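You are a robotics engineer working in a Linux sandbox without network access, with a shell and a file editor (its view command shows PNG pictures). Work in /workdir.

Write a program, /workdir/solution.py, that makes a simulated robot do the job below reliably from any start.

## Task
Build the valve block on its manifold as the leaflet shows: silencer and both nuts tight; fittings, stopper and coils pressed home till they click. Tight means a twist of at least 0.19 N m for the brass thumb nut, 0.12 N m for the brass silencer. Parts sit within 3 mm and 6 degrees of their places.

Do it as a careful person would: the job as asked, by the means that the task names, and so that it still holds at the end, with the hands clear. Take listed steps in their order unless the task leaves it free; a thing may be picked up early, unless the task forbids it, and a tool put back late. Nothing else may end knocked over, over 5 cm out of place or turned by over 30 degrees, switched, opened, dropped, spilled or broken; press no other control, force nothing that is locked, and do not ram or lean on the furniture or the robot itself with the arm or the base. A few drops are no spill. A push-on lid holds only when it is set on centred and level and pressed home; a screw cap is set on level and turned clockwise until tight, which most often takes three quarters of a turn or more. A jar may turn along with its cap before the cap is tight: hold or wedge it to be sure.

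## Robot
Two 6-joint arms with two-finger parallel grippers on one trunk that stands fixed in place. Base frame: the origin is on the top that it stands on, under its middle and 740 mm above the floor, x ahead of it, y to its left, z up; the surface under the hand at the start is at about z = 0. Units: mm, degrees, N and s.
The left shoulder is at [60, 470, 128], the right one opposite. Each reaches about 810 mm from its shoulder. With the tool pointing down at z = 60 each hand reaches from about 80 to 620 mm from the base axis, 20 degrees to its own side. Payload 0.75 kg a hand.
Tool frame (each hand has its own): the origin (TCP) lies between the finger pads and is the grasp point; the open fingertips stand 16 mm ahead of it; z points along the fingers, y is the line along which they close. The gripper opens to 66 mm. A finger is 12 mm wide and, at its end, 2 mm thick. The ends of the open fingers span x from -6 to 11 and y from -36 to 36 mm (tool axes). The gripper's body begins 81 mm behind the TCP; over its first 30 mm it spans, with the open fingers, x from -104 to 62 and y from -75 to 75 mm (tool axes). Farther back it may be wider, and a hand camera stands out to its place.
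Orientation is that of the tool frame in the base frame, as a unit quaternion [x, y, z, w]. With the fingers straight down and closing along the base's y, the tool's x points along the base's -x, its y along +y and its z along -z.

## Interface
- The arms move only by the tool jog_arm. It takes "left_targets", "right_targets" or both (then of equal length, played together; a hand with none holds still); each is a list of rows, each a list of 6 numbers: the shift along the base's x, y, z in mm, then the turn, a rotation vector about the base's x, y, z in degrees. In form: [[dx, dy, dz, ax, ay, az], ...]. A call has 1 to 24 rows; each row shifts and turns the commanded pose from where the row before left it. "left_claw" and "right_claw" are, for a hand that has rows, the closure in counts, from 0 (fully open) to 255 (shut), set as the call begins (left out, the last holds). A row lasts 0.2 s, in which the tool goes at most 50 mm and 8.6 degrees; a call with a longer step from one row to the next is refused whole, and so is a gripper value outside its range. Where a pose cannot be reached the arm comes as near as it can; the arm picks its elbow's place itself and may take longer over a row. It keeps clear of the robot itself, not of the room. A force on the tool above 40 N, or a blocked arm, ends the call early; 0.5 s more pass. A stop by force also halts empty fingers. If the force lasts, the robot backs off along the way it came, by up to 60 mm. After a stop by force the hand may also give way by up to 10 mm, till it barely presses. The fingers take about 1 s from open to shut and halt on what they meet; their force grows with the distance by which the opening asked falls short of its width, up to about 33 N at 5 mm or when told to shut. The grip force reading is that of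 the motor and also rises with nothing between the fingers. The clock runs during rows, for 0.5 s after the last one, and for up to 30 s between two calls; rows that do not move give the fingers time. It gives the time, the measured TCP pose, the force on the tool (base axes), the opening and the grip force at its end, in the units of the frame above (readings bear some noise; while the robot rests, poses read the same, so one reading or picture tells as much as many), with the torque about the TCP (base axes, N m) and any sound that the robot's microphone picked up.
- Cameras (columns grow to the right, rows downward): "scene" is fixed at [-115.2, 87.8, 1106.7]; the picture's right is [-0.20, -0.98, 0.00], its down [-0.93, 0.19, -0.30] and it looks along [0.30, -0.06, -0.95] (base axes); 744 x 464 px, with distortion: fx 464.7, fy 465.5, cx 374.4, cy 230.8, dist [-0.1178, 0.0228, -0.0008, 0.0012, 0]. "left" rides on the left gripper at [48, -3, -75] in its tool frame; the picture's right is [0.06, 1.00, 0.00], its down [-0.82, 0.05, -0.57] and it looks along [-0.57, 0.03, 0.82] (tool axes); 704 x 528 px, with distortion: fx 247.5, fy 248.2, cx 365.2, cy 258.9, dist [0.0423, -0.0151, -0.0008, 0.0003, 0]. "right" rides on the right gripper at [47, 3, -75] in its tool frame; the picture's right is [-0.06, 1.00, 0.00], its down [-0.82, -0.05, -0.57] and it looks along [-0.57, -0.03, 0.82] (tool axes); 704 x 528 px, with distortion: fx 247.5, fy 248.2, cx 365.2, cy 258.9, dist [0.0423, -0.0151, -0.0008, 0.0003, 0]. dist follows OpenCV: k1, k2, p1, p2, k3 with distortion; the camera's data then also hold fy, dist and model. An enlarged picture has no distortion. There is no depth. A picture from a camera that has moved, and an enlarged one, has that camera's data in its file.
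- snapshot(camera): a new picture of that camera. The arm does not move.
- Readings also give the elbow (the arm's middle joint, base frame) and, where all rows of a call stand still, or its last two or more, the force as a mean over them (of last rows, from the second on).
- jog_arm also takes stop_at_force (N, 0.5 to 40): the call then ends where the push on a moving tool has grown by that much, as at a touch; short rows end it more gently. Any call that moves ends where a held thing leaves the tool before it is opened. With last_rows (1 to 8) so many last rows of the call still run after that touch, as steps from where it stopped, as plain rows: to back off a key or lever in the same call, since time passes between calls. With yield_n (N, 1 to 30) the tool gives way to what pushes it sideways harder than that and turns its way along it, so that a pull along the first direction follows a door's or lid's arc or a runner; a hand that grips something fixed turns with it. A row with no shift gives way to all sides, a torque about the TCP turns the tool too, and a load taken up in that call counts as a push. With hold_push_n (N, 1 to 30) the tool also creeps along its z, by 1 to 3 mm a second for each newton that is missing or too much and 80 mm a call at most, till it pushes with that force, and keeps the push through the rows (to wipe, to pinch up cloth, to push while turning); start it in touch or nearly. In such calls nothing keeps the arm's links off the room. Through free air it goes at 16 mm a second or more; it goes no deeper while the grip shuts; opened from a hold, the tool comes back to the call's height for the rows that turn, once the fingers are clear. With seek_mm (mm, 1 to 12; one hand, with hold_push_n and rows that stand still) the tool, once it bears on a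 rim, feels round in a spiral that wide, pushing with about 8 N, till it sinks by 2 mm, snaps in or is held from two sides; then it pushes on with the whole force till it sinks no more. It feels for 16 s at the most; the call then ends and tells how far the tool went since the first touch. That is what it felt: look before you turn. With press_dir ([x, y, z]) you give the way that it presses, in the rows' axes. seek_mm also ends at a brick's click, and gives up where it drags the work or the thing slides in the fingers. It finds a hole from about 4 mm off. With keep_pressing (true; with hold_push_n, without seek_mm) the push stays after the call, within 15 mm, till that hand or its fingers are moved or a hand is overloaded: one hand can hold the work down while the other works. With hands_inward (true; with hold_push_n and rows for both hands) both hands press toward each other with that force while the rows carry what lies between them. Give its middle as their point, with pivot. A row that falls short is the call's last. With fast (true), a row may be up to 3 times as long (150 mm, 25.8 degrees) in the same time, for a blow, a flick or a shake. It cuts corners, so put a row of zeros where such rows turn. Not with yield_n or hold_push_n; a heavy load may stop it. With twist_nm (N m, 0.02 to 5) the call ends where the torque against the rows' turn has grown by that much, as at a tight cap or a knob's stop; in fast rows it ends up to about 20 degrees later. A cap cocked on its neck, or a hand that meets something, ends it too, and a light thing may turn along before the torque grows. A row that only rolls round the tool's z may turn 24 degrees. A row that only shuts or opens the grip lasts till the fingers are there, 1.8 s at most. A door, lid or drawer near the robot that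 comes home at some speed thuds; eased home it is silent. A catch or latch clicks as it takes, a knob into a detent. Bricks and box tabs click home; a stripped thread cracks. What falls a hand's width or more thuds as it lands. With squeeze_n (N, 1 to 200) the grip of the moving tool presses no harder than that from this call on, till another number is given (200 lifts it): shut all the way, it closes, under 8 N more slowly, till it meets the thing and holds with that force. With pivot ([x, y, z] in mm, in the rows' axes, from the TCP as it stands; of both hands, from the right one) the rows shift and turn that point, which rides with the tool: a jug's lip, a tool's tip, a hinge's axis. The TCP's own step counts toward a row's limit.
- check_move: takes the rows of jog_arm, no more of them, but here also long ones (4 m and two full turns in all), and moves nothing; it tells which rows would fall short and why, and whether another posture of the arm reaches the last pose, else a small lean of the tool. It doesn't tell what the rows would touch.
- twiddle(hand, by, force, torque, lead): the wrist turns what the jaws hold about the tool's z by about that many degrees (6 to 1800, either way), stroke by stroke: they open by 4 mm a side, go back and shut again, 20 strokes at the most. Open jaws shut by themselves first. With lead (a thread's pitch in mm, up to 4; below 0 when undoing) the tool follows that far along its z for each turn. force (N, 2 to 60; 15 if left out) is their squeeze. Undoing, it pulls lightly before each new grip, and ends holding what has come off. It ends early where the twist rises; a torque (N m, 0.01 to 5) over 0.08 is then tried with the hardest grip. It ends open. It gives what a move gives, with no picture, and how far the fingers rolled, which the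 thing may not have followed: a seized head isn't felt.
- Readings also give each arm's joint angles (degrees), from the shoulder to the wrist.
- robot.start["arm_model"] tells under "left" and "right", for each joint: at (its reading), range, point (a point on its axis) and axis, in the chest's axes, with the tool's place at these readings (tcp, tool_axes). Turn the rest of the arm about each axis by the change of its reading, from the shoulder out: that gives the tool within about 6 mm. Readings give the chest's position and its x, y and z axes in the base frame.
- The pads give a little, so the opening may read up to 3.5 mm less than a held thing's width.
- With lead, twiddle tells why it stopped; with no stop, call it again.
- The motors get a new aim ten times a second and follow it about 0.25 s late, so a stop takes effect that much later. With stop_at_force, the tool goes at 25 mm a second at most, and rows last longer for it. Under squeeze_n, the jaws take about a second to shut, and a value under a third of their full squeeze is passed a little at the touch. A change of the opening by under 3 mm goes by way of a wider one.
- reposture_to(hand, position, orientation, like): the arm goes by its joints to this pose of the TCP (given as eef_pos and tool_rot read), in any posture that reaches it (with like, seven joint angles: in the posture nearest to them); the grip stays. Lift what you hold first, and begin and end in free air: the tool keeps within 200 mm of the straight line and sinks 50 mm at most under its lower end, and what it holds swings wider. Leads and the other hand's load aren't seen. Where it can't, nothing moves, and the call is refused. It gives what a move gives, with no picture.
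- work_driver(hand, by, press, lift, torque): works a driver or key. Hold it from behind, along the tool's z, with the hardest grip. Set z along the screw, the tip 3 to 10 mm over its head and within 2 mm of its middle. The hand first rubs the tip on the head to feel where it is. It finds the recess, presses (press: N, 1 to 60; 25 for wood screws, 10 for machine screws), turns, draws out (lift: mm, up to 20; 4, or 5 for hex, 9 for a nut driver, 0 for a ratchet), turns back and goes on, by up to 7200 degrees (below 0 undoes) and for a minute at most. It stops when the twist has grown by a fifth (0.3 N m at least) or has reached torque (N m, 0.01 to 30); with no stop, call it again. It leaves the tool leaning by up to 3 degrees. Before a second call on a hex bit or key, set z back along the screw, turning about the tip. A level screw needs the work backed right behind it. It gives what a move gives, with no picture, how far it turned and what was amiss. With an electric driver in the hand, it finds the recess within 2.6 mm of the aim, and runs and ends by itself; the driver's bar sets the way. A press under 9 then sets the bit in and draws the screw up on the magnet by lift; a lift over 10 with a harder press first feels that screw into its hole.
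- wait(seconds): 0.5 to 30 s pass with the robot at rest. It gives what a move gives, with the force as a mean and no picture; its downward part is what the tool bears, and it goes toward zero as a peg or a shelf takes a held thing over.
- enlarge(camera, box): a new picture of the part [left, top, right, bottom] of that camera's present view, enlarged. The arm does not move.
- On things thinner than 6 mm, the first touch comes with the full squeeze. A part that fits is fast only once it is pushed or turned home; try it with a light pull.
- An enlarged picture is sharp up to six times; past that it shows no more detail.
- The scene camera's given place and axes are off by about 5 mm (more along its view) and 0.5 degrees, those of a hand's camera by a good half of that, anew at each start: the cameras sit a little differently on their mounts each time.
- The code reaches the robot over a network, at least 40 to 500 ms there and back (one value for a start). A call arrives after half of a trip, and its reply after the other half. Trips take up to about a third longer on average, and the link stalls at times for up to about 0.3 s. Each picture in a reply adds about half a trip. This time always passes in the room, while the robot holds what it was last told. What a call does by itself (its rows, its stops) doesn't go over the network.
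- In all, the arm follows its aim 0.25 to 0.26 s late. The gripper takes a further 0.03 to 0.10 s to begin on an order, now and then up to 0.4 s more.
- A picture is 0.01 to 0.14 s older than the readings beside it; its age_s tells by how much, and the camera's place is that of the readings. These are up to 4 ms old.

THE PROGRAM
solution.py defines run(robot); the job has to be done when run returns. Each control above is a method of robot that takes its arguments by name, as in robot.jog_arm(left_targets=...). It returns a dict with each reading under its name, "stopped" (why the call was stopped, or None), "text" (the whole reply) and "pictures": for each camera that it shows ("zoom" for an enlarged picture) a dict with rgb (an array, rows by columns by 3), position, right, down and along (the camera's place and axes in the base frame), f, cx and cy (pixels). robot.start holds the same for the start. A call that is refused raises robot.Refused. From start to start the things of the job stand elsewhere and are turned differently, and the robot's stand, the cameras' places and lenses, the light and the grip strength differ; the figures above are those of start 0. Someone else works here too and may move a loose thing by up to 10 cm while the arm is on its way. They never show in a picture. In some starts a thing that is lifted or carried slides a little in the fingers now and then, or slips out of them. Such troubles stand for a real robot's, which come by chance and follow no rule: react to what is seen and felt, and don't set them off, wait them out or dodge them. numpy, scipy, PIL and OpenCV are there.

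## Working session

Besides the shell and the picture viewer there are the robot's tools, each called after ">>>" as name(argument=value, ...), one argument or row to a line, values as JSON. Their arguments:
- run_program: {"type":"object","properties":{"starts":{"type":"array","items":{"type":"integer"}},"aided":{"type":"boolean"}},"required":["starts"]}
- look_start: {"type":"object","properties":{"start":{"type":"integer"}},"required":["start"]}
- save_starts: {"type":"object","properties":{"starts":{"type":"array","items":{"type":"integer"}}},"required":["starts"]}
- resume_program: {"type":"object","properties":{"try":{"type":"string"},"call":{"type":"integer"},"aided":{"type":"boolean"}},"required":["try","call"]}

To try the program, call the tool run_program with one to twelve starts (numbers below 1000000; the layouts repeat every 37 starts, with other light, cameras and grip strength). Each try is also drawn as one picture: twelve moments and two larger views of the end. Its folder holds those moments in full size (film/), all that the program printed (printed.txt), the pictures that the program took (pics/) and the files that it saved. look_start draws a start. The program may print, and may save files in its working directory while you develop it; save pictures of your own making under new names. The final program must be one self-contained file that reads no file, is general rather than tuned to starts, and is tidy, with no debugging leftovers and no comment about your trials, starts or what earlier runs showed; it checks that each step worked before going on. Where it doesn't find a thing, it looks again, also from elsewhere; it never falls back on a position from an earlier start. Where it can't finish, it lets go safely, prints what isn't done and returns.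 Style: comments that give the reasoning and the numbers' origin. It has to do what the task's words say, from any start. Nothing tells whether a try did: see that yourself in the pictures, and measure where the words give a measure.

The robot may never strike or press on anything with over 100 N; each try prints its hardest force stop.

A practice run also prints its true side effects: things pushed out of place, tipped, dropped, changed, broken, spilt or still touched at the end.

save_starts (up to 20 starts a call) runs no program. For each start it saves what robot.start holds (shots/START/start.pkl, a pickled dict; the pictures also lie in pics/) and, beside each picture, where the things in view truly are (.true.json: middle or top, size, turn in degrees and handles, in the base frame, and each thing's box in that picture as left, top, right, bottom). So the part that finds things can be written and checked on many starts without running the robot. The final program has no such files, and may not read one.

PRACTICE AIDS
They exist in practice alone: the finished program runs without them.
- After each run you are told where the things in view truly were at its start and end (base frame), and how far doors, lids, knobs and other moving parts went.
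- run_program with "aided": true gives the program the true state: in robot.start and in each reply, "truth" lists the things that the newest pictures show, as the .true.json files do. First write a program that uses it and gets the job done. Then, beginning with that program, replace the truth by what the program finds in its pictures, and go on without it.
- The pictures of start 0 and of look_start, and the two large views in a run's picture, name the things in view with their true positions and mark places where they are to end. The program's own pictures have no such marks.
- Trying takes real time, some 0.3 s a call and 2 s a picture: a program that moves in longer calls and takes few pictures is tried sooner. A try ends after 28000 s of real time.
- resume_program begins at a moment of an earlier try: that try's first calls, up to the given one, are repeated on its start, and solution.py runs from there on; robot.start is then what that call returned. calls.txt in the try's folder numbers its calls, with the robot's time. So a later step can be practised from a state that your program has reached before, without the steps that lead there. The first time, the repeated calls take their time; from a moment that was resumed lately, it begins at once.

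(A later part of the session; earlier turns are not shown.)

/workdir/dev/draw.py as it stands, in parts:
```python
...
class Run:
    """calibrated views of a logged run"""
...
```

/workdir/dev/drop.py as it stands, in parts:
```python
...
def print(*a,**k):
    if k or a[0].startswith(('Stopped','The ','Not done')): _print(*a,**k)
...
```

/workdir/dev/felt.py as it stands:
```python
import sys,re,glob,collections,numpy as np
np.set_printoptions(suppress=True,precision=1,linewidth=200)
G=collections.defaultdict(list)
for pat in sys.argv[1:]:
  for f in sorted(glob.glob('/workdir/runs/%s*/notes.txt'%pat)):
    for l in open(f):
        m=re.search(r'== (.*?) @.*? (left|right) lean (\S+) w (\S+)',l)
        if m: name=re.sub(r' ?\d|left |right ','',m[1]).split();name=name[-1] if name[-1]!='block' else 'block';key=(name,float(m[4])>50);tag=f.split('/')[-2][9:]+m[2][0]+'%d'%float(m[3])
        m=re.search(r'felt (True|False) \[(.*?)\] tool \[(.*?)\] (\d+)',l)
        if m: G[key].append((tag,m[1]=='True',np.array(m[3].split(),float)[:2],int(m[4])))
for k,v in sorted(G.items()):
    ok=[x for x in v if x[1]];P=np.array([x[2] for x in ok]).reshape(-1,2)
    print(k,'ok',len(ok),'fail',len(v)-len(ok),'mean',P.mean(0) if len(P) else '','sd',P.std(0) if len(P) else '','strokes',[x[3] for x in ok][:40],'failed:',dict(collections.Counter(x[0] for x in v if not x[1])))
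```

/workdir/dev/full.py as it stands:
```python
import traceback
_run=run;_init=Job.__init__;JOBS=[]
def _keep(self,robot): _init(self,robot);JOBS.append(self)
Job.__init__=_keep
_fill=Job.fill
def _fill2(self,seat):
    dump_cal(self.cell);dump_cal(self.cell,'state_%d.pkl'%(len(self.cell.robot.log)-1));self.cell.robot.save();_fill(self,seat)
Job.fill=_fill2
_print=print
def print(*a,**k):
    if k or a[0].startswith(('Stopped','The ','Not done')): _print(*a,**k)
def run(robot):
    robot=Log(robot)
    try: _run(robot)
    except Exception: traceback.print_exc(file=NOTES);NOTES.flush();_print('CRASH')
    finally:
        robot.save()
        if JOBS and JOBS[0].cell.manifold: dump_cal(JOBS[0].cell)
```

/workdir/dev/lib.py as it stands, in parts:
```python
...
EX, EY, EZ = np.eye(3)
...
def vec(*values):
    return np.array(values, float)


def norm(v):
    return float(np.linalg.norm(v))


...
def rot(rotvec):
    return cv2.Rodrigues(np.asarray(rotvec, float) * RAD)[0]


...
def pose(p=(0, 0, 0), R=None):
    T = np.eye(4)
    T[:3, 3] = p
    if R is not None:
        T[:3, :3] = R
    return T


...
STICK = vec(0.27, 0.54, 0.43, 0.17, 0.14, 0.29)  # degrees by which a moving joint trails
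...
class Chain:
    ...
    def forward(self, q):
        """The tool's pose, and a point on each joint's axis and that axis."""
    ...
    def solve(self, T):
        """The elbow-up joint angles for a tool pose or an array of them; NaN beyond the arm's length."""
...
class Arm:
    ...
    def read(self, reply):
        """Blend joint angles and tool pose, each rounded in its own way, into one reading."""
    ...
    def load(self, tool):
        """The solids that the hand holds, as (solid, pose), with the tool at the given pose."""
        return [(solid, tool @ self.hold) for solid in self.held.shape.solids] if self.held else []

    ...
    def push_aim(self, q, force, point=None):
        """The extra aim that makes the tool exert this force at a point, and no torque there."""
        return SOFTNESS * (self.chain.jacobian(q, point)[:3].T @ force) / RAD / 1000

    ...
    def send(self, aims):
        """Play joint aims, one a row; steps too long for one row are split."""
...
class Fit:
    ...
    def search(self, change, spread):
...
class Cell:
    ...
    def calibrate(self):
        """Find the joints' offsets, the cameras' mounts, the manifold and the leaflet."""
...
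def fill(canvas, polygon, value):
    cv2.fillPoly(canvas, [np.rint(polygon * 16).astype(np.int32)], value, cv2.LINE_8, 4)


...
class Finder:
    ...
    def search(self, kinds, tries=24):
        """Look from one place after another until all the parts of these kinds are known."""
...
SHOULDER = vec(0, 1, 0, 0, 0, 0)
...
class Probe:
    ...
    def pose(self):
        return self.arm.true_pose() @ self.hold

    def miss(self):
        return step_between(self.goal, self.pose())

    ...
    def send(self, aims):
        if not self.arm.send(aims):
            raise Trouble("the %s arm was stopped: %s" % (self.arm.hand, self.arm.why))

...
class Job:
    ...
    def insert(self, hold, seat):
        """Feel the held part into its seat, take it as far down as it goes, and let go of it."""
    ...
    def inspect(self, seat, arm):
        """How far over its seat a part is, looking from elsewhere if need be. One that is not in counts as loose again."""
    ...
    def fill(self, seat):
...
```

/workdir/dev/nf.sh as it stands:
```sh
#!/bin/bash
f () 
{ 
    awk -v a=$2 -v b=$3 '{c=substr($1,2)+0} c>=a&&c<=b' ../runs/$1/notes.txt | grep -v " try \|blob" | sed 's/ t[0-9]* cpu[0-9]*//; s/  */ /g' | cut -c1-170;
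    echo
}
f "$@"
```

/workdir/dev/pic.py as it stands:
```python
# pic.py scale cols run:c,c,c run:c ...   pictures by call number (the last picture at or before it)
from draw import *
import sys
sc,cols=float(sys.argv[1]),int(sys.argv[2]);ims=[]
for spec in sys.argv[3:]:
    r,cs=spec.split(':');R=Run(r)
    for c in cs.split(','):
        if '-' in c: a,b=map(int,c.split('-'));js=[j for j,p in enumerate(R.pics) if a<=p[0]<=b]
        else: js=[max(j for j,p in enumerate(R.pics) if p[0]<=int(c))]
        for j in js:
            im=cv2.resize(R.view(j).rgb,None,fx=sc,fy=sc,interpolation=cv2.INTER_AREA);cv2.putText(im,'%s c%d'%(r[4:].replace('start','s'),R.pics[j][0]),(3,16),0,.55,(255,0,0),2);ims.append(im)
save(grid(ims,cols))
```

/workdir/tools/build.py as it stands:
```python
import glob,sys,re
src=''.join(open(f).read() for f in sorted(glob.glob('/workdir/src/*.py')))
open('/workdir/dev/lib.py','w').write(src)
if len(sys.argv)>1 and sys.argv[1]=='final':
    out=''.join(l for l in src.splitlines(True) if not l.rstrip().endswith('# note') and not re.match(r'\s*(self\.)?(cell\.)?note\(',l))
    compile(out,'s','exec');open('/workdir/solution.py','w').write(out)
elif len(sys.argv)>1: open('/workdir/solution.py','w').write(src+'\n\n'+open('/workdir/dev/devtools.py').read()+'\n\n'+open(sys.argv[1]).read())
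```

```bash
cd /workdir/dev; ./nf.sh 031_start49 370 480 | cut -c1-230 | grep -v "sight"; python3 felt.py 031 | tail -30
```

```text
c371 == fitting 3 fitting @(169.9 -426.2 -0.9 h0 t0) right lean 25.00 w 15 cost 50.37 home
c375 pinpoint fitting 0.96 0.90 @(170.8 -425.6 -0.0 h0 t0) [ 0.89 0.56 0.84 -0.01 0. -0. ]
c379 gripped fitting [-0.77 0.27 -1.43] 12.90 30.70
c384 in hand fitting 0.95 80 [-0.36 -0.15 0.04 -0.17 -0.38 -0.19] 12.90
c388 centred [ 2.31 1.52 16.23 0.73 -0.63 0.24]
c393 felt False [ 5.95 1.77 8.67 0.57 -2.36 0.53] tool [-5.74 0.18 -2.36] 3 [3.4 0.4 9.1] [5.3 1.6 8.6] [1.8 0.9 5.4 1.5 8.8] [6. 1.8 8.7]
c393 pressed False [ 5.95 1.77 8.67 0.57 -2.36 0.53] 
c397 in hand fitting 0.90 80 [-0.02 0.06 -0.05 -0.19 -0.21 -0.19] 12.90
c401 centred [ 2.18 0.78 17.34 0.5 -0.32 0.09]
c406 felt False [ 6.74 1.62 8.63 0.38 -1.9 0.24] tool [-6.38 -0.12 -2.71] 3 [ 3.9 0.1 10. ] [5.5 0.6 8.6] [ 2.1 -0. 5.6 0.9 8.8] [6.7 1.6 8.6]
c406 pressed False [ 6.74 1.62 8.63 0.38 -1.9 0.24] 
c410 in hand fitting 0.88 78 [ 0.03 0.03 -0.07 -0.19 -0.07 -0.2 ] 12.90
c414 centred [ 2.85 1.08 17.18 0.91 -0.32 0.29]
c419 felt False [ 6.15 0.71 8.75 0.43 -1.69 0.54] tool [-5.63 -0.88 -2.41] 3 [ 3.6 -1.6 8.9] [ 5. -0.2 8.7] [ 1.5 -0.2 5.1 0.1 8.8] [6.2 0.7 8.7]
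c419 pressed False [ 6.15 0.71 8.75 0.43 -1.69 0.54] 
c423 in hand fitting 0.90 80 [-0.02 0.04 0.06 -0.18 0.22 -0.18] 12.90
c427 centred [ 2.18 1.81 17.14 0.86 -0.01 -0.27]
c432 felt False [ 6.46 1.94 8.57 0.9 -1.69 -0.24] tool [-6.2 0.34 -2.63] 3 [ 3.1 0.6 10.6] [5.5 1. 8.5] [2.1 0.3 5.5 1. 8.6] [6.5 1.9 8.6]
c432 pressed False [ 6.46 1.94 8.57 0.9 -1.69 -0.24] 
c436 in hand fitting 0.88 82 [ 0.03 0.01 -0.03 -0.19 0.16 -0.2 ] 12.90
c440 centred [ 2.36 0.79 18.02 0.81 -0.11 0.03]
c445 felt False [ 6.5 1.66 8.68 0.73 -1.71 0.2 ] tool [-6.19 0.02 -2.6 ] 3 [3.2 0. 9.6] [5.1 1. 8.7] [1.7 0.3 5.2 0.9 8.8] [6.5 1.7 8.7]
c445 pressed False [ 6.5 1.66 8.68 0.73 -1.71 0.2 ] 
c447 TROUBLE the fitting did not go in
c451 in hand fitting 0.89 116 [ 0.29 0.04 -0. 0.17 3.99 0.15] 12.90
c456 set down fitting [-0.21 -1.4 -0.59 0.21 0.64 -0.18]
c460 == fitting 3 fitting @(349.8 -61.5 0.0 h150 t0) right lean 0.00 w 15 cost 1.37 home
c463 pinpoint fitting 0.78 0.93 @(350.4 -60.8 -0.6 h150 t0) [-0.18 -0.81 -0.55 0.03 -0.08 0. ]
c466 gripped fitting [-0.32 -0.87 -1.37] 13.10 30.80
c469 in hand fitting 0.76 120 [-0.51 -0.04 -0.66 0.11 -0.31 -0. ] 13.10
c473 centred [ 1.04 1.57 16.85 1.32 1.08 -0.74]
c480 felt False [ 1.42 -0.86 9.42 1.33 4.88 -2.9 ] tool [ 0.37 -1.61 -0.15] 5 [1.9 0. 9.4] [2.7 0.1 9.2] [-0.8 0.1 2.7 0.1 9.4] [2.8 0.1 9.3] [-0.6 -0.6 1.7 -1.2 9.6] [-1
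c480 pressed False [ 1.42 -0.86 9.42 1.33 4.88 -2.9 ] 

('block', True) ok 11 fail 3 mean [-0.1  0.2] sd [0.6 0.8] strokes [1, 0, 0, 0, 1, 0, 1, 0, 0, 0, 0] failed: {'204l0': 3}
('coil', False) ok 33 fail 1 mean [ 0.2 -0. ] sd [0.7 1.4] strokes [1, 0, 0, 1, 9, 4, 1, 0, 0, 6, 0, 0, 0, 0, 4, 6, 4, 6, 9, 6, 6, 1, 0, 0, 0, 0, 0, 4, 0, 0, 0, 2, 0] failed: {'207l5': 1}
('fitting', False) ok 37 fail 7 mean [0.3 0.1] sd [0.8 0.9] strokes [1, 0, 1, 0, 1, 0, 1, 2, 0, 5, 4, 0, 5, 1, 0, 0, 1, 1, 6, 0, 0, 0, 5, 0, 0, 4, 3, 6, 0, 1, 3, 1, 3, 1, 0, 0, 3] failed: {'203l5': 1, '49r25': 5, '49r0': 1}
('nut', False) ok 23 fail 0 mean [ 0.2 -0. ] sd [0.8 0.5] strokes [0, 0, 0, 0, 0, 3, 1, 0, 0, 1, 1, 0, 0, 0, 1, 0, 0, 3, 0, 0, 4, 0, 0] failed: {}
('seal', False) ok 46 fail 2 mean [0.3 0.2] sd [0.4 0.6] strokes [2, 0, 1, 2, 5, 3, 0, 0, 0, 0, 0, 0, 6, 3, 0, 1, 1, 0, 1, 0, 0, 0, 4, 8, 4, 0, 0, 5, 1, 0, 7, 1, 6, 4, 1, 3, 0, 0, 0, 0] failed: {'208l5': 2}
('seal', True) ok 5 fail 0 mean [-0.  -0.1] sd [0.4 1.3] strokes [0, 0, 0, 3, 0] failed: {}
('silencer', False) ok 12 fail 0 mean [-0.1 -0.1] sd [0.2 0.5] strokes [0, 0, 0, 0, 0, 0, 5, 0, 0, 0, 0, 0] failed: {}
('stopper', False) ok 12 fail 0 mean [-0.2 -0. ] sd [0.8 0.8] strokes [1, 0, 0, 1, 0, 0, 0, 1, 3, 3, 1, 1] failed: {}
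('strap', False) ok 11 fail 0 mean [ 0.2 -0.3] sd [0.4 1. ] strokes [8, 1, 4, 1, 0, 1, 1, 2, 7, 2, 1] failed: {}
('valve', False) ok 20 fail 0 mean [0.2 0.4] sd [0.8 0.8] strokes [0, 1, 1, 0, 1, 0, 0, 3, 1, 0, 0, 0, 1, 1, 0, 0, 0, 0, 1, 1] failed: {}
('valve', True) ok 16 fail 0 mean [-0.2 -0.4] sd [0.8 0.8] strokes [8, 0, 8, 0, 3, 0, 1, 0, 0, 1, 1, 0, 1, 0, 0, 1] failed: {}
```

```bash
cd /workdir/dev; cat calls.py | head -20; python3 calls.py 031_start49 380 394 | cut -c1-250; python3 pic.py 0.6 3 031_start49:384,397
```

```text
# calls.py run a b: pose, twist and stops of calls
from draw import *
import sys
R=Run(sys.argv[1])
for i in range(int(sys.argv[2]),int(sys.argv[3])+1):
    n,k,r=R.log[i]
    if 'left_opening' not in r: print(i,n);continue
    h='left' if any(x.startswith('left') for x in k) else 'right' if any(x.startswith('right') for x in k) else h
    a=R.A[h];a.read(r);T=a.true_pose();rows=np.array(k.get(h+'_targets',[[0]*6]))
    print(i,n[:4],h[0],len(rows),rows.sum(0).round(1),'claw',k.get(h+'_claw'),'o',a.opening,carry(inv(R.M),T[:3,3]).round(1),'q5 %.0f'%a.q[5],'F',a.force,'tw %.2f'%-(a.torque@T[:3,2]),r.get('heard',''),(r['stopped'] or '')[:60])
380 jog_ r 6 [ 2.3  0.4 48.1  0.1 -0.7 -0.3] claw 255 o 12.9 [ -79.7 -403.3   56.9] q5 4 F [-1.7 -0.9  1.1] tw 0.05  
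381 check_move
382 check_move
383 jog_ r 22 [ 35.  391.4  13.6   2.5  -0.2  -1.2] claw 255 o 12.9 [-41.9 -17.   62.8] q5 46 F [ 0.   0.4 -0.3] tw 0.05  
384 enlarge
385 jog_ r 6 [  0.2   0.  -21.1  -0.4   0.4  -0.1] claw 255 o 12.9 [-40.3 -18.7  40.8] q5 45 F [-1.  -1.5 -0.4] tw 0.04  
386 jog_ r 7 [ 0.6  1.1  2.3  0.5 -0.2  0.1] claw 255 o 12.9 [-40.3 -19.1  41.2] q5 45 F [-1.  -1.7 -1.4] tw -0.06  
387 jog_ r 7 [0.1 0.  0.3 0.  0.1 0. ] claw 255 o 12.9 [-39.8 -18.6  41.3] q5 45 F [-2.3 -0.1 -1.5] tw 0.01  
388 jog_ r 7 [ 0.   0.   0.4  0.1 -0.   0.1] claw 255 o 12.9 [-40.  -18.3  41.5] q5 45 F [ 1.4  3.4 -0.2] tw 0.06  
389 jog_ r 4 [  0.6  -1.4 -14.7  -1.4   0.4   0.1] claw 255 o 12.9 [-38.9 -19.   34.3] q5 45 F [-2.2 -3.5  1.4] tw -0.07  
390 jog_ r 2 [ 3.7 -1.1 -3.4  0.  -1.2  0. ] claw 255 o 12.9 [-38.7 -18.8  33.8] q5 45 F [3.2 5.5 9.3] tw -0.10  
391 jog_ r 12 [ 0.7 -0.3 -3.1 -0.2 -0.3  0.1] claw 255 o 12.9 [-37.8 -17.9  34. ] q5 45 F [ 1.3  5.2 13.4] tw -0.03  
392 jog_ r 3 [-4.2  0.4  2.6  0.1  0.8  0.1] claw 255 o 12.9 [-37.7 -18.   34.2] q5 45 F [-2.6 -4.6  5.7] tw 0.02  
393 jog_ r 12 [ 5.   0.3 -2.1  0.2 -1.5  0.1] claw 255 o 12.9 [-37.5 -17.9  34.1] q5 45 F [ 2.2  5.5 12.6] tw 0.02  
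394 jog_ r 2 [-1.7  3.  13.1  1.4 -0.2  0.1] claw 255 o 12.9 [-37.3 -17.8  34.3] q5 45 F [2.3 5.8 3.6] tw -0.14  
```

View /tmp/m.png

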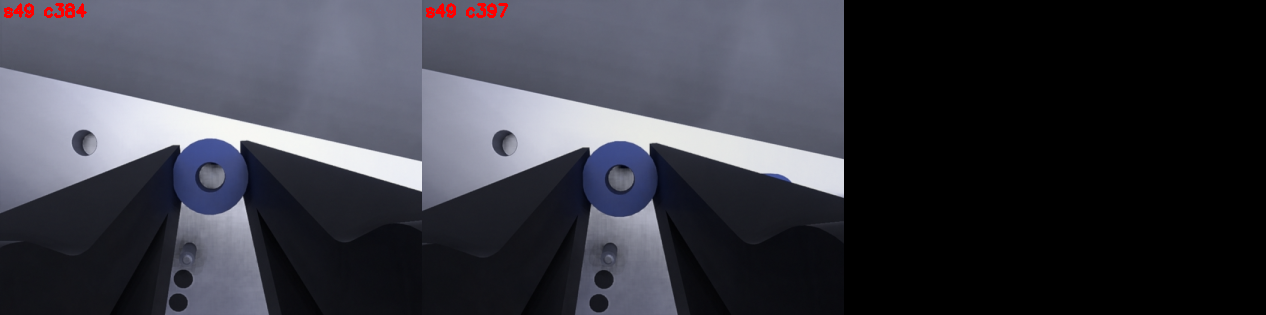

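```bash
cd /workdir/dev; cat > wsag.py <<'E'
# wrist joints: reading minus commanded aim after a centring shake, against the lever of gravity
from draw import *
import re,sys
rows=[]
for d in sorted(glob.glob('/workdir/runs/%s_*'%sys.argv[1])):
    R=Run(d.split('/')[-1]);cmd={h:R.A[h].chain.forward(R.A[h].aim)[0] for h in R.A};ok=dict(left=True,right=True)
    for i,(n,k,r) in enumerate(R.log):
        if n!='jog_arm': continue
        h='left' if 'left_targets' in k else 'right';a=R.A[h];W=np.array(k[h+'_targets'])
        for w in W: cmd[h]=pose(cmd[h][:3,3]+w[:3],rot(w[3:])@cmd[h][:3,:3])
        if r['stopped'] or 'out of reach' in r['text']: ok[h]=False
        if len(W)==7 and ok[h] and (W[1:5,3:]*W[2:6,3:]).sum(1).max()<0 and abs(W[2,:3]).max()<8:
            a.read(r);aim=a.chain.solve(cmd[h]);T,p,ax=a.chain.forward(a.q)
            lever=[np.cross(T[:3,2],-EZ)@ax[j] for j in (3,4)];l5=np.cross(T[:3,0],-EZ)@ax[5];lx=[np.cross(T[:3,0],-EZ)@ax[j] for j in (3,4)]
            rows.append((d[-3:],h,i,*(a.q-aim)[3:],*lever,l5,*lx))
X=np.array([r[3:] for r in rows]);print(len(X))
keys=sorted({r[:2] for r in rows});D=np.array([[r[:2]==k for k in keys] for r in rows],float)
for j,cols in ((0,(3,6)),(1,(4,7)),(2,(5,))):
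    y=X[:,j];b0=np.linalg.lstsq(D,y,rcond=None)[0];A=np.c_[X[:,cols],D];b=np.linalg.lstsq(A,y,rcond=None)[0]
    print('joint',j+3,'sd',y.std().round(3),'per arm',(y-D@b0).std().round(3),'with lever',(y-A@b).std().round(3),'coef',b[:len(cols)],'lever sd',X[:,cols].std(0),'arm offs',b[len(cols):].std().round(2))
for r in rows:
    if r[0]=='t49' and r[1]=='right': print(r[2],np.round(r[3:],2))
E
python3 wsag.py 031
```

```text
420
joint 3 sd 0.502 per arm 0.408 with lever 0.403 coef [ 0.1  -0.13] lever sd [0.08 0.61] arm offs 0.26
joint 4 sd 0.667 per arm 0.531 with lever 0.53 coef [-0.53  0.06] lever sd [0.08 0.32] arm offs 0.38
joint 5 sd 0.473 per arm 0.321 with lever 0.317 coef [-3.3] lever sd [0.02] arm offs 0.34
128 [ 0.18  0.09 -0.12  0.04  0.02  0.   -0.87 -0.49]
308 [ 0.04  0.35 -0.11  0.03  0.01  0.03  0.04 -1.  ]
386 [-0.18  0.51  0.17 -0.27 -0.27  0.   -0.66 -0.65]
387 [-0.32  0.25  0.1  -0.26 -0.26 -0.   -0.66 -0.65]
388 [-0.17  0.15 -0.01 -0.27 -0.26 -0.   -0.66 -0.66]
399 [-0.18  0.21  0.11 -0.27 -0.27  0.   -0.66 -0.65]
400 [-0.23  0.3   0.14 -0.27 -0.27  0.   -0.66 -0.65]
401 [-0.19  0.28  0.15 -0.27 -0.27  0.   -0.66 -0.65]
412 [-0.3  -0.05  0.09 -0.27 -0.27  0.   -0.66 -0.65]
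413 [-0.29  0.29  0.14 -0.27 -0.27  0.   -0.66 -0.65]
414 [-0.34 -0.15  0.   -0.27 -0.27  0.   -0.65 -0.65]
425 [-0.22 -0.08  0.11 -0.27 -0.27  0.01 -0.66 -0.64]
426 [-0.22 -0.4  -0.08 -0.27 -0.27  0.   -0.66 -0.65]
427 [-0.17 -0.28  0.15 -0.27 -0.27  0.   -0.66 -0.64]
438 [-0.39 -0.01  0.04 -0.26 -0.27  0.01 -0.67 -0.64]
439 [-0.27 -0.38  0.07 -0.26 -0.27  0.01 -0.66 -0.65]
440 [-0.28 -0.07  0.12 -0.27 -0.27  0.01 -0.66 -0.64]
471 [ 0.19 -0.85 -0.22  0.    0.04  0.01  0.08 -1.  ]
472 [ 0.14 -0.52 -0.05 -0.    0.03  0.    0.08 -1.  ]
473 [ 0.19 -0.64 -0.17 -0.01  0.03 -0.01  0.08 -1.  ]
486 [ 0.2  -0.44 -0.14  0.02  0.03  0.02  0.07 -1.  ]
534 [-0.05 -0.48 -0.19  0.11 -0.3   0.02  0.27 -0.91]
535 [ 0.15 -0.39 -0.21  0.11 -0.3   0.02  0.27 -0.91]
772 [ 0.19 -0.33 -0.3   0.08 -0.1   0.03  0.4  -0.91]
773 [ 0.22 -0.4  -0.21  0.08 -0.1   0.04  0.4  -0.91]
774 [ 0.39 -0.12 -0.27  0.08 -0.1   0.03  0.4  -0.91]
814 [-0.32 -0.28  0.12  0.02  0.03 -0.02 -0.9  -0.37]
982 [ 0.06 -0.35 -0.24  0.02  0.04  0.02 -0.04 -1.  ]
983 [ 0.06 -0.43 -0.15  0.02  0.04  0.02 -0.05 -1.  ]
984 [ 0.21 -0.54 -0.41  0.02  0.04  0.02 -0.05 -1.  ]
1133 [ 0.24  1.36 -0.67  0.03  0.01  0.01  0.99  0.13]
1179 [-0.29 -0.66 -0.35  0.05  0.04 -0.01 -0.9  -0.41]
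1201 [-0.17 -0.88 -0.26  0.05  0.04 -0.02 -0.88 -0.43]
1202 [-0.21 -0.47 -0.34  0.05  0.04 -0.01 -0.87 -0.43]
```

```bash
cd /workdir/dev; cat > first.py <<'E'
# where the part first bears down (its own reckoning), and how often it is in at once
import re,glob,sys,numpy as np
for run in sys.argv[1:]:
    F=[];S=[];bad=0;n3=[]
    for d in sorted(glob.glob('/workdir/runs/%s_*'%run)):
        last=0
        for l in open(d+'/notes.txt'):
            c=int(l.split()[0][1:]) if l[0]=='c' else 0
            if ' centred ' in l: n3.append(c-last-1)
            if ' felt ' in l:
                g=re.findall(r'\[([^\]]*)\]',l);F.append(np.array(g[2].split(),float)[:2]);S.append(len(g)-3);bad+='False' in l
            last=c
    F=np.linalg.norm(F,axis=1);S=np.array(S)
    print(run,len(F),'first miss pct',np.percentile(F,[50,75,90,97]).round(2),'strokes mean %.2f zero %.2f'%(S.mean(),(S==0).mean()),'failed',bad,'shakes',np.bincount(n3))
    for lo,hi in ((0,.5),(.5,1),(1,1.5),(1.5,2.5),(2.5,9)): m=(F>=lo)&(F<hi);print('   ',lo,hi,m.sum(),S[m].mean().round(1))
E
python3 first.py 029 031
```

```text
029 236 first miss pct [0.9  1.42 2.   2.9 ] strokes mean 1.26 zero 0.43 failed 9 shakes [ 25  73  31 107]
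    0 0.5 47 0.8
    0.5 1 82 0.6
    1 1.5 51 1.2
    1.5 2.5 42 2.2
    2.5 9 14 4.0
031 239 first miss pct [0.89 1.5  2.68 3.88] strokes mean 1.44 zero 0.50 failed 13 shakes [ 26  69  38 106]
    0 0.5 49 0.5
    0.5 1 84 0.6
    1 1.5 45 1.1
    1.5 2.5 32 2.4
    2.5 9 29 4.8
```

```bash
cd /workdir; python3 - <<'E'
import sys
sys.path.insert(0,'/workdir/tools'); from sub import sub
sub('h_feel','''        self.arm, self.hold, self.goal = arm, hold, goal

    def pose(self):''','''        self.arm, self.hold, self.goal = arm, hold, goal
        self.trim = np.zeros(6)  # what the wrist's aim has turned out to lack here

    def rest_aim(self, step=0.0):
        return self.arm.rest_aim(self.arm.q + step) + self.trim

    def pose(self):''')
sub('h_feel','''        return arm.rest_aim(arm.q) + arm.push_aim(''','''        return self.rest_aim() + arm.push_aim(''')
sub('h_feel','''            aim, shake = self.arm.rest_aim(self.arm.q + step), np.where(step < 0, -1, 1) * vec(0, 0, 0, 0.25, 0.2, 0.3)
            self.send([aim + shake * size * (-1) ** k for k, size in enumerate(np.linspace(1.8, 0.5, 6))] + [aim])
''','''            aim, goal, shake = self.rest_aim(step), self.arm.q + step, np.where(step < 0, -1, 1) * vec(0, 0, 0, 0.25, 0.2, 0.3)
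            self.send([aim + shake * size * (-1) ** k for k, size in enumerate(np.linspace(1.8, 0.5, 6))] + [aim])
            self.trim[3:] += 0.7 * np.clip(goal - self.arm.q, -0.5, 0.5)[3:]
            SHAKES.append((self.arm.hand, _, shift, step, goal - self.arm.q, self.arm.q, self.miss()))  # note
''')
sub('h_feel','''        aim = self.arm.rest_aim(self.arm.q) + SHOULDER * STICK
''','''        aim = self.rest_aim() + SHOULDER * STICK
''')
sub('h_feel','''        self.send([self.arm.rest_aim(self.arm.q)] * 2)''','''        self.send([self.rest_aim()] * 2)''')
sub('h_feel','''PUSH = 8.0''','''SHAKES = []  # note
PUSH = 8.0''')
E
cat > dev/x20.py <<'E'
# first seats only, no tightening: statistics of centring
exec(open('/workdir/dev/full.py').read())
def _finish2(self,seat,arm):
    self.inspect(seat,arm);seat.done=True
Job.finish=_finish2
def _work(self):
    self.cell.calibrate();self.finder.search(list(self.finder.stock),14)
    for seat in self.seats[:11]:
        self.fill(seat);pickle.dump(SHAKES,open('shakes.pkl','wb'))
Job.work=_work
E
python3 tools/build.py dev/x20.py
```

```text
(no output)
```

>>> run_program(
  starts=[49,203,207,208],
  aided=true,
)

```text
start 49: the program ran to its end; ended at 585 s after 479 calls; force stops 0; side effects: none; picture: runs/032_start49/film.png
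truly, at the start (base frame, mm): orange seal plate middle [337.0, 32.0, 4.0], turned 153.0 degrees; orange seal plate middle [234.0, 458.0, 4.0], turned -98.0 degrees; orange seal plate middle [268.0, 274.0, 4.0], turned -111.0 degrees; orange seal plate middle [68.0, 80.0, 4.0], turned -139.0 degrees; blue valve middle [179.0, 276.0, 23.0], turned 29.0 degrees; green valve middle [12.0, 274.0, 23.0], turned -150.0 degrees; yellow valve middle [181.0, 378.0, 23.0], turned -116.0 degrees; white blanking block middle [94.0, -39.0, 14.0], turned -45.0 degrees; clamping strap middle [358.0, 243.0, 5.0], turned -91.0 degrees; black coil middle [303.0, -173.0, 13.0], turned -166.0 degrees; black coil middle [108.0, -150.0, 13.0], turned -3.0 degrees; black coil middle [241.0, -308.0, 13.0], turned 129.0 degrees; brass thumb nut middle [415.0, -3.0, 9.0], turned 127.0 degrees; brass thumb nut middle [9.0, -246.0, 9.0], turned 102.0 degrees; blue air fitting middle [315.0, -438.0, 16.0], turned 42.0 degrees; blue air fitting middle [342.0, -231.0, 16.0], turned 73.0 degrees
truly, at the end (base frame, mm): orange seal plate middle [261.0, -41.0, 30.0], turned -90.0 degrees; orange seal plate middle [261.0, 1.0, 30.0], turned -90.0 degrees; orange seal plate middle [261.0, 43.0, 30.0], turned -90.0 degrees; orange seal plate middle [261.0, -83.0, 30.0], turned -90.0 degrees; blue valve middle [261.0, 43.0, 57.0], turned -90.0 degrees; green valve middle [261.0, 1.0, 57.0], turned -90.0 degrees; yellow valve middle [181.0, 378.0, 23.0], turned -116.0 degrees; white blanking block middle [94.0, -39.0, 14.0], turned -45.0 degrees; clamping strap middle [358.0, 243.0, 5.0], turned -91.0 degrees; black coil middle [303.0, -173.0, 13.0], turned -166.0 degrees; black coil middle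 [108.0, -150.0, 13.0], turned -3.0 degrees; black coil middle [241.0, -308.0, 13.0], turned 129.0 degrees; brass thumb nut middle [415.0, -3.0, 9.0], turned 127.0 degrees; brass thumb nut middle [9.0, -246.0, 9.0], turned 102.0 degrees; blue air fitting middle [213.0, 1.0, 32.0], turned 117.0 degrees; blue air fitting middle [213.0, -41.0, 32.0], turned 171.0 degrees
Not done: yellow valve, blanking block, strap, left nut, right nut, coil 1, coil 2, coil 3.

start 203: the program ran to its end; ended at 589 s after 392 calls; force stops 0; side effects: none; picture: runs/032_start203/film.png
truly, at the start (base frame, mm): orange seal plate middle [155.0, -43.0, 4.0], turned 179.0 degrees; orange seal plate middle [177.0, 375.0, 4.0], turned -40.0 degrees; orange seal plate middle [363.0, 205.0, 4.0], turned -60.0 degrees; orange seal plate middle [291.0, 422.0, 4.0], turned -5.0 degrees; blue valve middle [453.0, 269.0, 23.0], turned -64.0 degrees; green valve middle [357.0, 518.0, 23.0], turned 9.0 degrees; yellow valve middle [281.0, 336.0, 23.0], turned 63.0 degrees; white blanking block middle [129.0, 138.0, 14.0], turned 41.0 degrees; clamping strap middle [416.0, -8.0, 5.0], turned -120.0 degrees; black coil middle [390.0, -202.0, 13.0], turned 9.0 degrees; black coil middle [347.0, -203.0, 13.0], turned 63.0 degrees; black coil middle [104.0, -132.0, 13.0], turned -114.0 degrees; brass thumb nut middle [379.0, 127.0, 9.0], turned 64.0 degrees; brass thumb nut middle [355.0, -352.0, 9.0], turned 27.0 degrees; blue air fitting middle [459.0, -239.0, 16.0], turned 158.0 degrees; blue air fitting middle [189.0, -111.0, 16.0], turned -46.0 degrees
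truly, at the end (base frame, mm): orange seal plate middle [311.0, 51.0, 30.0], turned -90.0 degrees; orange seal plate middle [311.0, -33.0, 30.0], turned -90.0 degrees; orange seal plate middle [311.0, 93.0, 30.0], turned -90.0 degrees; orange seal plate middle [311.0, 9.0, 30.0], turned 90.0 degrees; blue valve middle [311.0, 93.0, 57.0], turned -89.0 degrees; green valve middle [310.0, 52.0, 57.0], turned -90.0 degrees; yellow valve middle [281.0, 336.0, 23.0], turned 63.0 degrees; white blanking block middle [129.0, 138.0, 14.0], turned 41.0 degrees; clamping strap middle [416.0, -8.0, 5.0], turned -120.0 degrees; black coil middle [390.0, -202.0, 13.0], turned 9.0 degrees; black coil middle [347.0, -203.0, 13.0], turned 63.0 degrees; black coil middle [104.0, -132.0, 13.0], turned -114.0 degrees; brass thumb nut middle [379.0, 127.0, 9.0], turned 64.0 degrees; brass thumb nut middle [355.0, -352.0, 9.0], turned 27.0 degrees; blue air fitting middle [263.0, 9.0, 32.0], turned 146.0 degrees; blue air fitting middle [263.0, 93.0, 32.0], turned -48.0 degrees
Not done: yellow valve, blanking block, strap, left nut, right nut, coil 1, coil 2, coil 3.

start 207: the program ran to its end; ended at 578 s after 439 calls; force stops 0; side effects: none; picture: runs/032_start207/film.png
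truly, at the start (base frame, mm): orange seal plate middle [112.0, 282.0, 4.0], turned 95.0 degrees; orange seal plate middle [213.0, 125.0, 4.0], turned 92.0 degrees; orange seal plate middle [268.0, 342.0, 4.0], turned -55.0 degrees; orange seal plate middle [232.0, 219.0, 4.0], turned -108.0 degrees; blue valve middle [468.0, 159.0, 23.0], turned 9.0 degrees; green valve middle [344.0, 272.0, 23.0], turned -102.0 degrees; yellow valve middle [318.0, 476.0, 23.0], turned -88.0 degrees; white blanking block middle [383.0, 546.0, 14.0], turned 95.0 degrees; clamping strap middle [442.0, 420.0, 5.0], turned -90.0 degrees; black coil middle [138.0, -258.0, 13.0], turned -172.0 degrees; black coil middle [175.0, -5.0, 13.0], turned 21.0 degrees; black coil middle [330.0, -119.0, 13.0], turned -101.0 degrees; brass thumb nut middle [320.0, -350.0, 9.0], turned -28.0 degrees; brass thumb nut middle [393.0, -87.0, 9.0], turned -18.0 degrees; blue air fitting middle [441.0, -52.0, 16.0], turned -131.0 degrees; blue air fitting middle [473.0, -189.0, 16.0], turned -34.0 degrees
truly, at the end (base frame, mm): orange seal plate middle [361.0, 17.0, 30.0], turned 90.0 degrees; orange seal plate middle [361.0, 101.0, 30.0], turned 91.0 degrees; orange seal plate middle [361.0, 59.0, 30.0], turned -90.0 degrees; orange seal plate middle [361.0, 143.0, 30.0], turned -90.0 degrees; blue valve middle [361.0, 143.0, 57.0], turned -90.0 degrees; green valve middle [360.0, 101.0, 57.0], turned -90.0 degrees; yellow valve middle [318.0, 476.0, 23.0], turned -88.0 degrees; white blanking block middle [383.0, 546.0, 14.0], turned 95.0 degrees; clamping strap middle [442.0, 420.0, 5.0], turned -90.0 degrees; black coil middle [138.0, -258.0, 13.0], turned -172.0 degrees; black coil middle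 [175.0, -5.0, 13.0], turned 21.0 degrees; black coil middle [330.0, -119.0, 13.0], turned -101.0 degrees; brass thumb nut middle [320.0, -350.0, 9.0], turned -28.0 degrees; brass thumb nut middle [393.0, -87.0, 9.0], turned -18.0 degrees; blue air fitting middle [313.0, 143.0, 32.0], turned -70.0 degrees; blue air fitting middle [313.0, 101.0, 32.0], turned -7.0 degrees
Not done: yellow valve, blanking block, strap, left nut, right nut, coil 1, coil 2, coil 3.

start 208: the program ran to its end; ended at 779 s after 506 calls; force stops 0; side effects: none; picture: runs/032_start208/film.png
truly, at the start (base frame, mm): orange seal plate middle [239.0, 512.0, 4.0], turned -176.0 degrees; orange seal plate middle [411.0, 375.0, 4.0], turned 177.0 degrees; orange seal plate middle [188.0, 153.0, 4.0], turned 116.0 degrees; orange seal plate middle [265.0, 212.0, 4.0], turned -16.0 degrees; blue valve middle [34.0, 278.0, 23.0], turned -23.0 degrees; green valve middle [440.0, 3.0, 23.0], turned -61.0 degrees; yellow valve middle [399.0, 468.0, 23.0], turned 148.0 degrees; white blanking block middle [403.0, 116.0, 14.0], turned -135.0 degrees; clamping strap middle [386.0, 290.0, 5.0], turned 176.0 degrees; black coil middle [418.0, -90.0, 13.0], turned -150.0 degrees; black coil middle [217.0, -64.0, 13.0], turned -180.0 degrees; black coil middle [341.0, -178.0, 13.0], turned 15.0 degrees; brass thumb nut middle [126.0, -174.0, 9.0], turned 38.0 degrees; brass thumb nut middle [398.0, -161.0, 9.0], turned 167.0 degrees; blue air fitting middle [33.0, -325.0, 16.0], turned 57.0 degrees; blue air fitting middle [376.0, -84.0, 16.0], turned 24.0 degrees
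truly, at the end (base frame, mm): orange seal plate middle [311.0, -33.0, 30.0], turned 90.0 degrees; orange seal plate middle [311.0, 93.0, 30.0], turned -90.0 degrees; orange seal plate middle [311.0, 9.0, 30.0], turned 90.0 degrees; orange seal plate middle [311.0, 51.0, 30.0], turned 90.0 degrees; blue valve middle [311.0, 93.0, 57.0], turned -90.0 degrees; green valve middle [311.0, 51.0, 57.0], turned -90.0 degrees; yellow valve middle [399.0, 468.0, 23.0], turned 148.0 degrees; white blanking block middle [403.0, 116.0, 14.0], turned -135.0 degrees; clamping strap middle [386.0, 290.0, 5.0], turned 176.0 degrees; black coil middle [418.0, -90.0, 13.0], turned -150.0 degrees; black coil middle [217.0, -64.0, 13.0], turned -180.0 degrees; black coil middle [341.0, -178.0, 13.0], turned 15.0 degrees; brass thumb nut middle [126.0, -174.0, 9.0], turned 38.0 degrees; brass thumb nut middle [398.0, -161.0, 9.0], turned 167.0 degrees; blue air fitting middle [263.0, 9.0, 32.0], turned 25.0 degrees; blue air fitting middle [263.0, 51.0, 32.0], turned 87.0 degrees
Not done: yellow valve, blanking block, strap, left nut, right nut, coil 1, coil 2, coil 3.
```

```bash
cd /workdir/dev; python3 first.py 032; python3 - <<'E'
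import pickle,glob,numpy as np
np.set_printoptions(suppress=True,precision=2,linewidth=200)
S=[]
for f in sorted(glob.glob('../runs/032*/shakes.pkl')): S+=[(f[-14:-11],)+s for s in pickle.load(open(f,'rb'))]
for k in range(3):
    E=np.array([s[5] for s in S if s[2]==k]);P=np.array([s[4] for s in S if s[2]==k]);print(k,len(E),'shift',np.median([np.linalg.norm(s[3]) for s in S if s[2]==k]).round(2),'short sd',E.std(0),'mean',E.mean(0),'step sd',P.std(0),'slope',[(E[:,j]@P[:,j]/(P[:,j]@P[:,j])).round(2) for j in (3,4,5)])
for s in S[:40]: print(s[0],s[1][0],s[2],s[3],s[4][3:],s[5],s[6][3:].round(),s[7][:3])
E
```

```text
032 47 first miss pct [0.64 1.03 1.27 3.13] strokes mean 0.91 zero 0.57 failed 1 shakes [ 5 21 11 10]
    0 0.5 11 0.4
    0.5 1 23 0.7
    1 1.5 10 1.5
    1.5 2.5 1 3.0
    2.5 9 2 3.0
0 42 shift 1.66 short sd [0.02 0.02 0.16 0.16 0.22 0.1 ] mean [ 0.   -0.    0.02 -0.02 -0.05 -0.  ] step sd [0.   0.   0.   0.36 0.26 0.29] slope [np.float64(0.29), np.float64(0.22), np.float64(0.01)]
1 21 shift 1.02 short sd [0.01 0.05 0.26 0.09 0.26 0.08] mean [-0.   -0.01  0.12  0.05 -0.04  0.01] step sd [0.   0.   0.   0.22 0.21 0.22] slope [np.float64(-0.13), np.float64(-0.26), np.float64(-0.14)]
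2 10 shift 0.89 short sd [0.02 0.03 0.21 0.09 0.16 0.13] mean [-0.01 -0.02  0.13  0.02 -0.01  0.03] step sd [0.   0.   0.   0.09 0.25 0.19] slope [np.float64(0.29), np.float64(0.07), np.float64(-0.27)]
203 r 0 [0.89 0.6 ] [-0.83 -0.09  0.68] [ 0.01 -0.01 -0.02 -0.44 -0.27  0.11] [ -59.   33. -103.] [ 0.13 -0.76 10.06]
203 r 1 [-0.07  1.08] [-0.45 -0.28  0.63] [-0.01 -0.05  0.02  0.29  0.34 -0.16] [ -60.   32. -102.] [-0.39  1.72 11.11]
203 r 2 [ 0.48 -1.25] [ 0.29  0.35 -0.61] [-0.   -0.01  0.02  0.05  0.07  0.14] [ -59.   32. -103.] [ 0.    0.64 10.54]
203 l 0 [-1.05 -0.6 ] [-0.35 -0.    0.16] [-0.04 -0.01 -0.03 -0.19  0.13  0.12] [-1. 58. 16.] [ 1.39 -0.54 13.43]
203 l 1 [-1.01 -0.14] [-0.27  0.1   0.12] [ 0.05  0.01  0.01  0.04 -0.13 -0.17] [-1. 58. 17.] [-0.28 -0.52 13.52]
203 l 2 [ 0.67 -0.18] [ 0.14 -0.12 -0.06] [ 0.   -0.05  0.    0.03  0.08  0.02] [-1. 58. 17.] [ 0.43 -0.99 13.2 ]
203 r 0 [-0.09  0.68] [ 0.08 -0.15 -0.01] [-0.01 -0.01  0.02  0.18  0.07  0.05] [-2. 86. -6.] [ 0.96  0.72 13.98]
203 r 1 [-0.71 -0.07] [ 0.16  0.08 -0.01] [-0.01 -0.    0.05  0.09 -0.22  0.05] [-2. 86. -6.] [ 0.28 -0.08 14.2 ]
203 r 2 [-0.01  0.76] [ 0.07 -0.18 -0.01] [-0.01  0.01 -0.03  0.07 -0.12  0.09] [-2. 86. -6.] [ 0.2   0.06 14.19]
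203 r 0 [-0.37  0.75] [ 0.18 -0.13 -0.06] [ 0.04  0.   -0.01  0.01 -0.33  0.13] [ -1.  72. -11.] [ 0.1  -0.6  14.26]
203 r 1 [0.27 1.37] [ 0.1  -0.34 -0.04] [ 0.01  0.03  0.02 -0.1  -0.03  0.17] [ -0.  72. -11.] [ 0.13  0.91 14.59]
203 l 0 [-0.75 -1.37] [-0.4  -0.17  0.2 ] [-0.    0.03 -0.13  0.01  0.18 -0.09] [ -3.  73. -49.] [ 0.57 -0.72 20.83]
203 l 0 [-1.02 -2.28] [-0.56 -0.37  0.36] [-0.01  0.03  0.   -0.14  0.02  0.02] [  1.  72. -58.] [ 0.96 -0.53 21.33]
203 l 0 [-0.63  0.74] [-0.05  0.25  0.07] [ 0.01 -0.03 -0.08 -0.15  0.28  0.04] [  1.  77. -60.] [ 1.03 -0.85 19.5 ]
203 l 1 [-0.76  0.37] [-0.13  0.18  0.03] [ 0.01  0.02 -0.13  0.16  0.04  0.05] [  1.  77. -60.] [-0.55 -0.37 18.99]
203 l 2 [ 0.78 -0.04] [ 0.18 -0.11  0.04] [-0.05 -0.   -0.03 -0.01 -0.14 -0.11] [  1.  77. -60.] [ 0.35  0.43 18.79]
203 l 0 [-1.74  1.83] [-0.19  0.64  0.07] [-0.03  0.01 -0.17 -0.05  0.17  0.06] [ 0. 85. 28.] [ 0.49 -0.   16.94]
203 l 0 [-0.08 -0.75] [-0.13 -0.15  0.01] [ 0.    0.01 -0.02 -0.02 -0.09  0.03] [ 2. 66. 34.] [ 0.15 -0.16 11.69]
203 l 0 [0.65 0.05] [ 0.15 -0.07 -0.26] [ 0.    0.01 -0.13  0.01  0.19  0.04] [  2.  73. -58.] [ 0.37 -0.77 12.27]
207 l 0 [ 0.17 -2.41] [-0.41 -0.49  0.19] [-0.02  0.    0.   -0.22 -0.06  0.09] [  3.  59. -35.] [ 1.08  0.15 11.25]
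207 l 1 [-0.53 -0.78] [-0.26 -0.06  0.13] [ 0.   -0.04  0.11 -0.09 -0.07  0.1 ] [  2.  59. -35.] [ 1.01 -0.72 11.47]
207 r 0 [0.35 0.62] [-0.02 -0.19  0.01] [ 0.01 -0.03 -0.26  0.07 -0.24 -0.3 ] [-5. 71.  6.] [-0.36 -1.74 10.18]
207 r 1 [0.37 1.76] [ 0.08 -0.46  0.02] [-0.02 -0.01  0.29  0.07 -0.46  0.03] [-5. 71.  6.] [-0.08 -0.47 11.89]
207 r 2 [0.2  0.75] [ 0.02 -0.2   0.01] [-0.01 -0.06  0.54  0.06  0.13  0.02] [-5. 71.  6.] [ 1.32  2.73 14.9 ]
207 r 0 [0.51 1.68] [ 0.07 -0.43 -0.  ] [-0.    0.02  0.21 -0.09 -0.26  0.03] [ -2.  81. -12.] [-0.08  0.7  15.7 ]
207 r 0 [-1.95  0.92] [ 0.55  0.02 -0.08] [-0.02  0.02  0.    0.21  0.02 -0.09] [ -2.  80. -14.] [ 0.83  0.17 12.61]
207 r 1 [-0.61  0.24] [ 0.17  0.02 -0.02] [-0.    0.01 -0.02 -0.    0.09  0.07] [ -2.  80. -14.] [ 0.29  0.67 12.62]
207 l 0 [-0.77 -3.13] [-0.79 -0.43  0.51] [ 0.01 -0.02  0.06 -0.15  0.09 -0.18] [ -2.  71. -42.] [ 1.39 -0.62 20.74]
207 l 1 [-0.77  0.02] [-0.12  0.16 -0.2 ] [-0.01  0.03  0.2  -0.01 -0.37 -0.11] [ -3.  72. -42.] [ 0.58 -0.35 22.14]
207 l 0 [-1.65 -1.14] [-0.56  0.05  0.21] [-0.02 -0.01  0.11 -0.12 -0.34 -0.19] [  1.  69. -50.] [ 0.41  0.38 20.34]
207 l 1 [ 0.07 -0.95] [-0.16 -0.2  -0.16] [ 0.   -0.01  0.22 -0.05 -0.18 -0.03] [  1.  69. -50.] [ 0.94 -0.86 21.34]
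207 l 0 [ 0.63 -1.03] [-0.03 -0.32 -0.04] [-0.02 -0.03  0.13  0.05 -0.2   0.05] [  2.  74. -54.] [ 0.29 -0.41 20.59]
207 l 0 [-1.62 -1.08] [-0.53  0.    0.26] [-0.   -0.01 -0.25 -0.03  0.48 -0.07] [ -2.  88. -52.] [ 0.96 -1.03 18.61]
207 l 1 [-0.72  0.7 ] [-0.04  0.26 -0.06] [-0.02  0.    0.6   0.06 -0.65  0.05] [ -2.  89. -52.] [ 0.2  -0.38 21.94]
207 l 0 [-0.45 -2.27] [-0.49 -0.34  0.44] [-0.05 -0.01  0.02  0.07 -0.11  0.  ] [   2.   68. -137.] [ 0.26 -0.14 11.47]
207 l 0 [ 0.9  -0.55] [ 0.09 -0.25 -0.04] [ 0.02  0.01  0.03 -0.13 -0.22 -0.05] [  1.  72. 130.] [ 0.18  0.35 11.3 ]
207 l 1 [ 0.18 -0.79] [-0.1  -0.18 -0.08] [-0.02 -0.    0.01  0.14  0.14  0.03] [  1.  72. 130.] [ 0.43 -1.15 11.32]
207 l 2 [-0.06  0.71] [0.11 0.15 0.06] [ 0.01 -0.04  0.09  0.18 -0.24  0.05] [  1.  72. 130.] [-0.53 -0.56 11.47]
208 l 0 [ 1.32 -1.85] [ 0.61 -0.26 -0.88] [-0.02  0.    0.08  0.4  -0.26 -0.05] [55. 69. 53.] [-0.47  0.09 11.59]
208 l 1 [ 0.59 -1.06] [ 0.29 -0.17 -0.46] [-0.   -0.02  0.04 -0.01  0.06  0.03] [55. 69. 53.] [ 0.14 -1.49 11.81]
```

```bash
cd /workdir; python3 - <<'E'
import sys
sys.path.insert(0,'/workdir/tools'); from sub import sub
sub('h_feel','''            self.trim[3:] += 0.7 * np.clip(goal - self.arm.q, -0.5, 0.5)[3:]
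            SHAKES.append((self.arm.hand, _, shift, step, goal - self.arm.q, self.arm.q, self.miss()))  # note
''','''            self.trim += 0.55 * np.clip(goal - self.arm.q, -0.5, 0.5)  # the rest is likelier friction than error
''')
sub('h_feel','''SHAKES = []  # note
''','')
sub('h_feel',"# what the wrist's aim has turned out to lack here","# what the joints' aims have turned out to lack here")
E
grep -H "TROUBLE.*slipped out" runs/0{17,18,19,20,21,23,24,25,26,27,29,31}_*/notes.txt 2>/dev/null| sed 's#runs/##; s#/notes.txt##; s/ t[0-9]* cpu[0-9]*//; s/ TROUBLE the//; s/slipped.*//' | paste - - -; cat dev/slips.py | head -30
```

```text
017_start5:c509 blanking block 	017_start5:c1200 strap 	020_start1:c609 TROUBLE again the strap 
020_start3:c725 TROUBLE again the strap 	020_start5:c536 yellow valve 	025_start2:c559 green valve 
027_start23:c637 strap 	027_start23:c710 thumb nut 	029_start30:c833 yellow valve 
029_start34:c578 yellow valve 	029_start42:c840 thumb nut 	031_start202:c517 blue valve 
031_start204:c655 yellow valve 	031_start204:c722 blanking block 	031_start205:c518 blue valve 
031_start205:c556 blue valve 	031_start205:c736 thumb nut 	031_start206:c635 blanking block 
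# when and where real slips-out happened
from draw import *
import re
for d in sorted(glob.glob('/workdir/runs/0[12]*')):
    if '028' in d or not os.path.exists(d+'/notes.txt') if (os:=__import__('os')) else 0: continue
    L=open(d+'/notes.txt').read().splitlines()
    for i,l in enumerate(L):
        if 'slipped out' in l:
            g=next(x for x in L[i::-1] if ' gripped ' in x);c0,c1=int(g.split()[0][1:]),int(l.split()[0][1:])
            R=Run(d.split('/')[-1]);print(d.split('/')[-1],l[:90],'|',g[:70])
            for n,k,r in R.log[c0:c1+1][-5:]:
                h=next((h for h in ('left','right') if h+'_targets' in k),None)
                if h: print('    ',n,len(k[h+'_targets']),'t%.1f'%r['time'],carry(inv(R.M),r[h+'_eef_pos']).round(),r[h+'_opening'],r['stopped'],r.get('heard'))
```

```bash
cd /workdir/dev; sed -i "s#glob.glob('/workdir/runs/0\[12\]\*')#glob.glob('/workdir/runs/%s*'%__import__('sys').argv[1])#" slips.py; python3 slips.py 031 | cut -c1-170; python3 slips.py 029 | cut -c1-170
```

```text
031_start202 c517 t704 cpu41 TROUBLE the blue valve slipped out of the fingers | c515 t700 cpu41 gripped blue valve [ 0.74 -2.06  0.67] 55.00 33.30
     jog_arm 1 t699.8 [ 75. 174.   4.] 55.0 None None
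     jog_arm 6 t702.4 [ 74. 175.  48.] 0.0 stopped in row 6 (left hand): the held thing left the tool; the commanded pose is now the measured one None
031_start204 c655 t885 cpu50 TROUBLE the yellow valve slipped out of the fingers | c652 t879 cpu50 gripped yellow valve [-1.11 -0.18  2.13] 21.20 32.50
     jog_arm 1 t879.1 [138.  29.   3.] 21.2 None None
     jog_arm 6 t881.0 [138.  28.  41.] 21.2 None None
     jog_arm 16 t883.6 [113.  15. 124.] 0.1 stopped in row 9 (left hand): the held thing left the tool; the commanded pose is now the measured one None
031_start204 c722 t961 cpu54 TROUBLE the blanking block slipped out of the fingers | c718 t955 cpu54 gripped blanking block [0.92 0.5  0.76] 21.00 33.10
     jog_arm 1 t954.9 [-57. 344.   7.] 21.0 None None
     jog_arm 6 t956.8 [-57. 343.  52.] 21.0 None None
029_start30 c833 t891 cpu66 TROUBLE the yellow valve slipped out of the fingers | c831 t887 cpu66 gripped yellow valve [-0.11  0.21  0.58] 20.80 33.30
     jog_arm 1 t886.9 [-273.  147.    3.] 20.8 None None
     jog_arm 6 t889.1 [-272.  148.   49.] 0.0 stopped in row 6 (left hand): the held thing left the tool; the commanded pose is now the measured one None
029_start34 c578 t860 cpu49 TROUBLE the yellow valve slipped out of the fingers | c577 t858 cpu49 gripped yellow valve [0.6  1.79 0.07] 21.20 23.80
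     jog_arm 1 t858.4 [-147.   39.    6.] 21.2 None None
     jog_arm 6 t860.2 [-147.   39.   45.] 1.1 None None
029_start42 c840 t1555 cpu71 TROUBLE the thumb nut slipped out of the fingers | c839 t1553 cpu71 gripped thumb nut [ 1.06 -0.9  -1.2 ] 24.90 26.60
     jog_arm 1 t1552.9 [ 126. -174.   -1.] 24.9 None None
     jog_arm 6 t1554.9 [ 124. -176.   41.] 0.0 None NoneTraceback (most recent call last):
  File "/workdir/dev/slips.py", line 13, in <module>
    if h: print('    ',n,len(k[h+'_targets']),'t%.1f'%r['time'],carry(inv(R.M),r[h+'_eef_pos']).round(),r[h+'_opening'],r['stopped'],r.get('heard'))
                                                      ~^^^^^^^^
KeyError: 'time'
```

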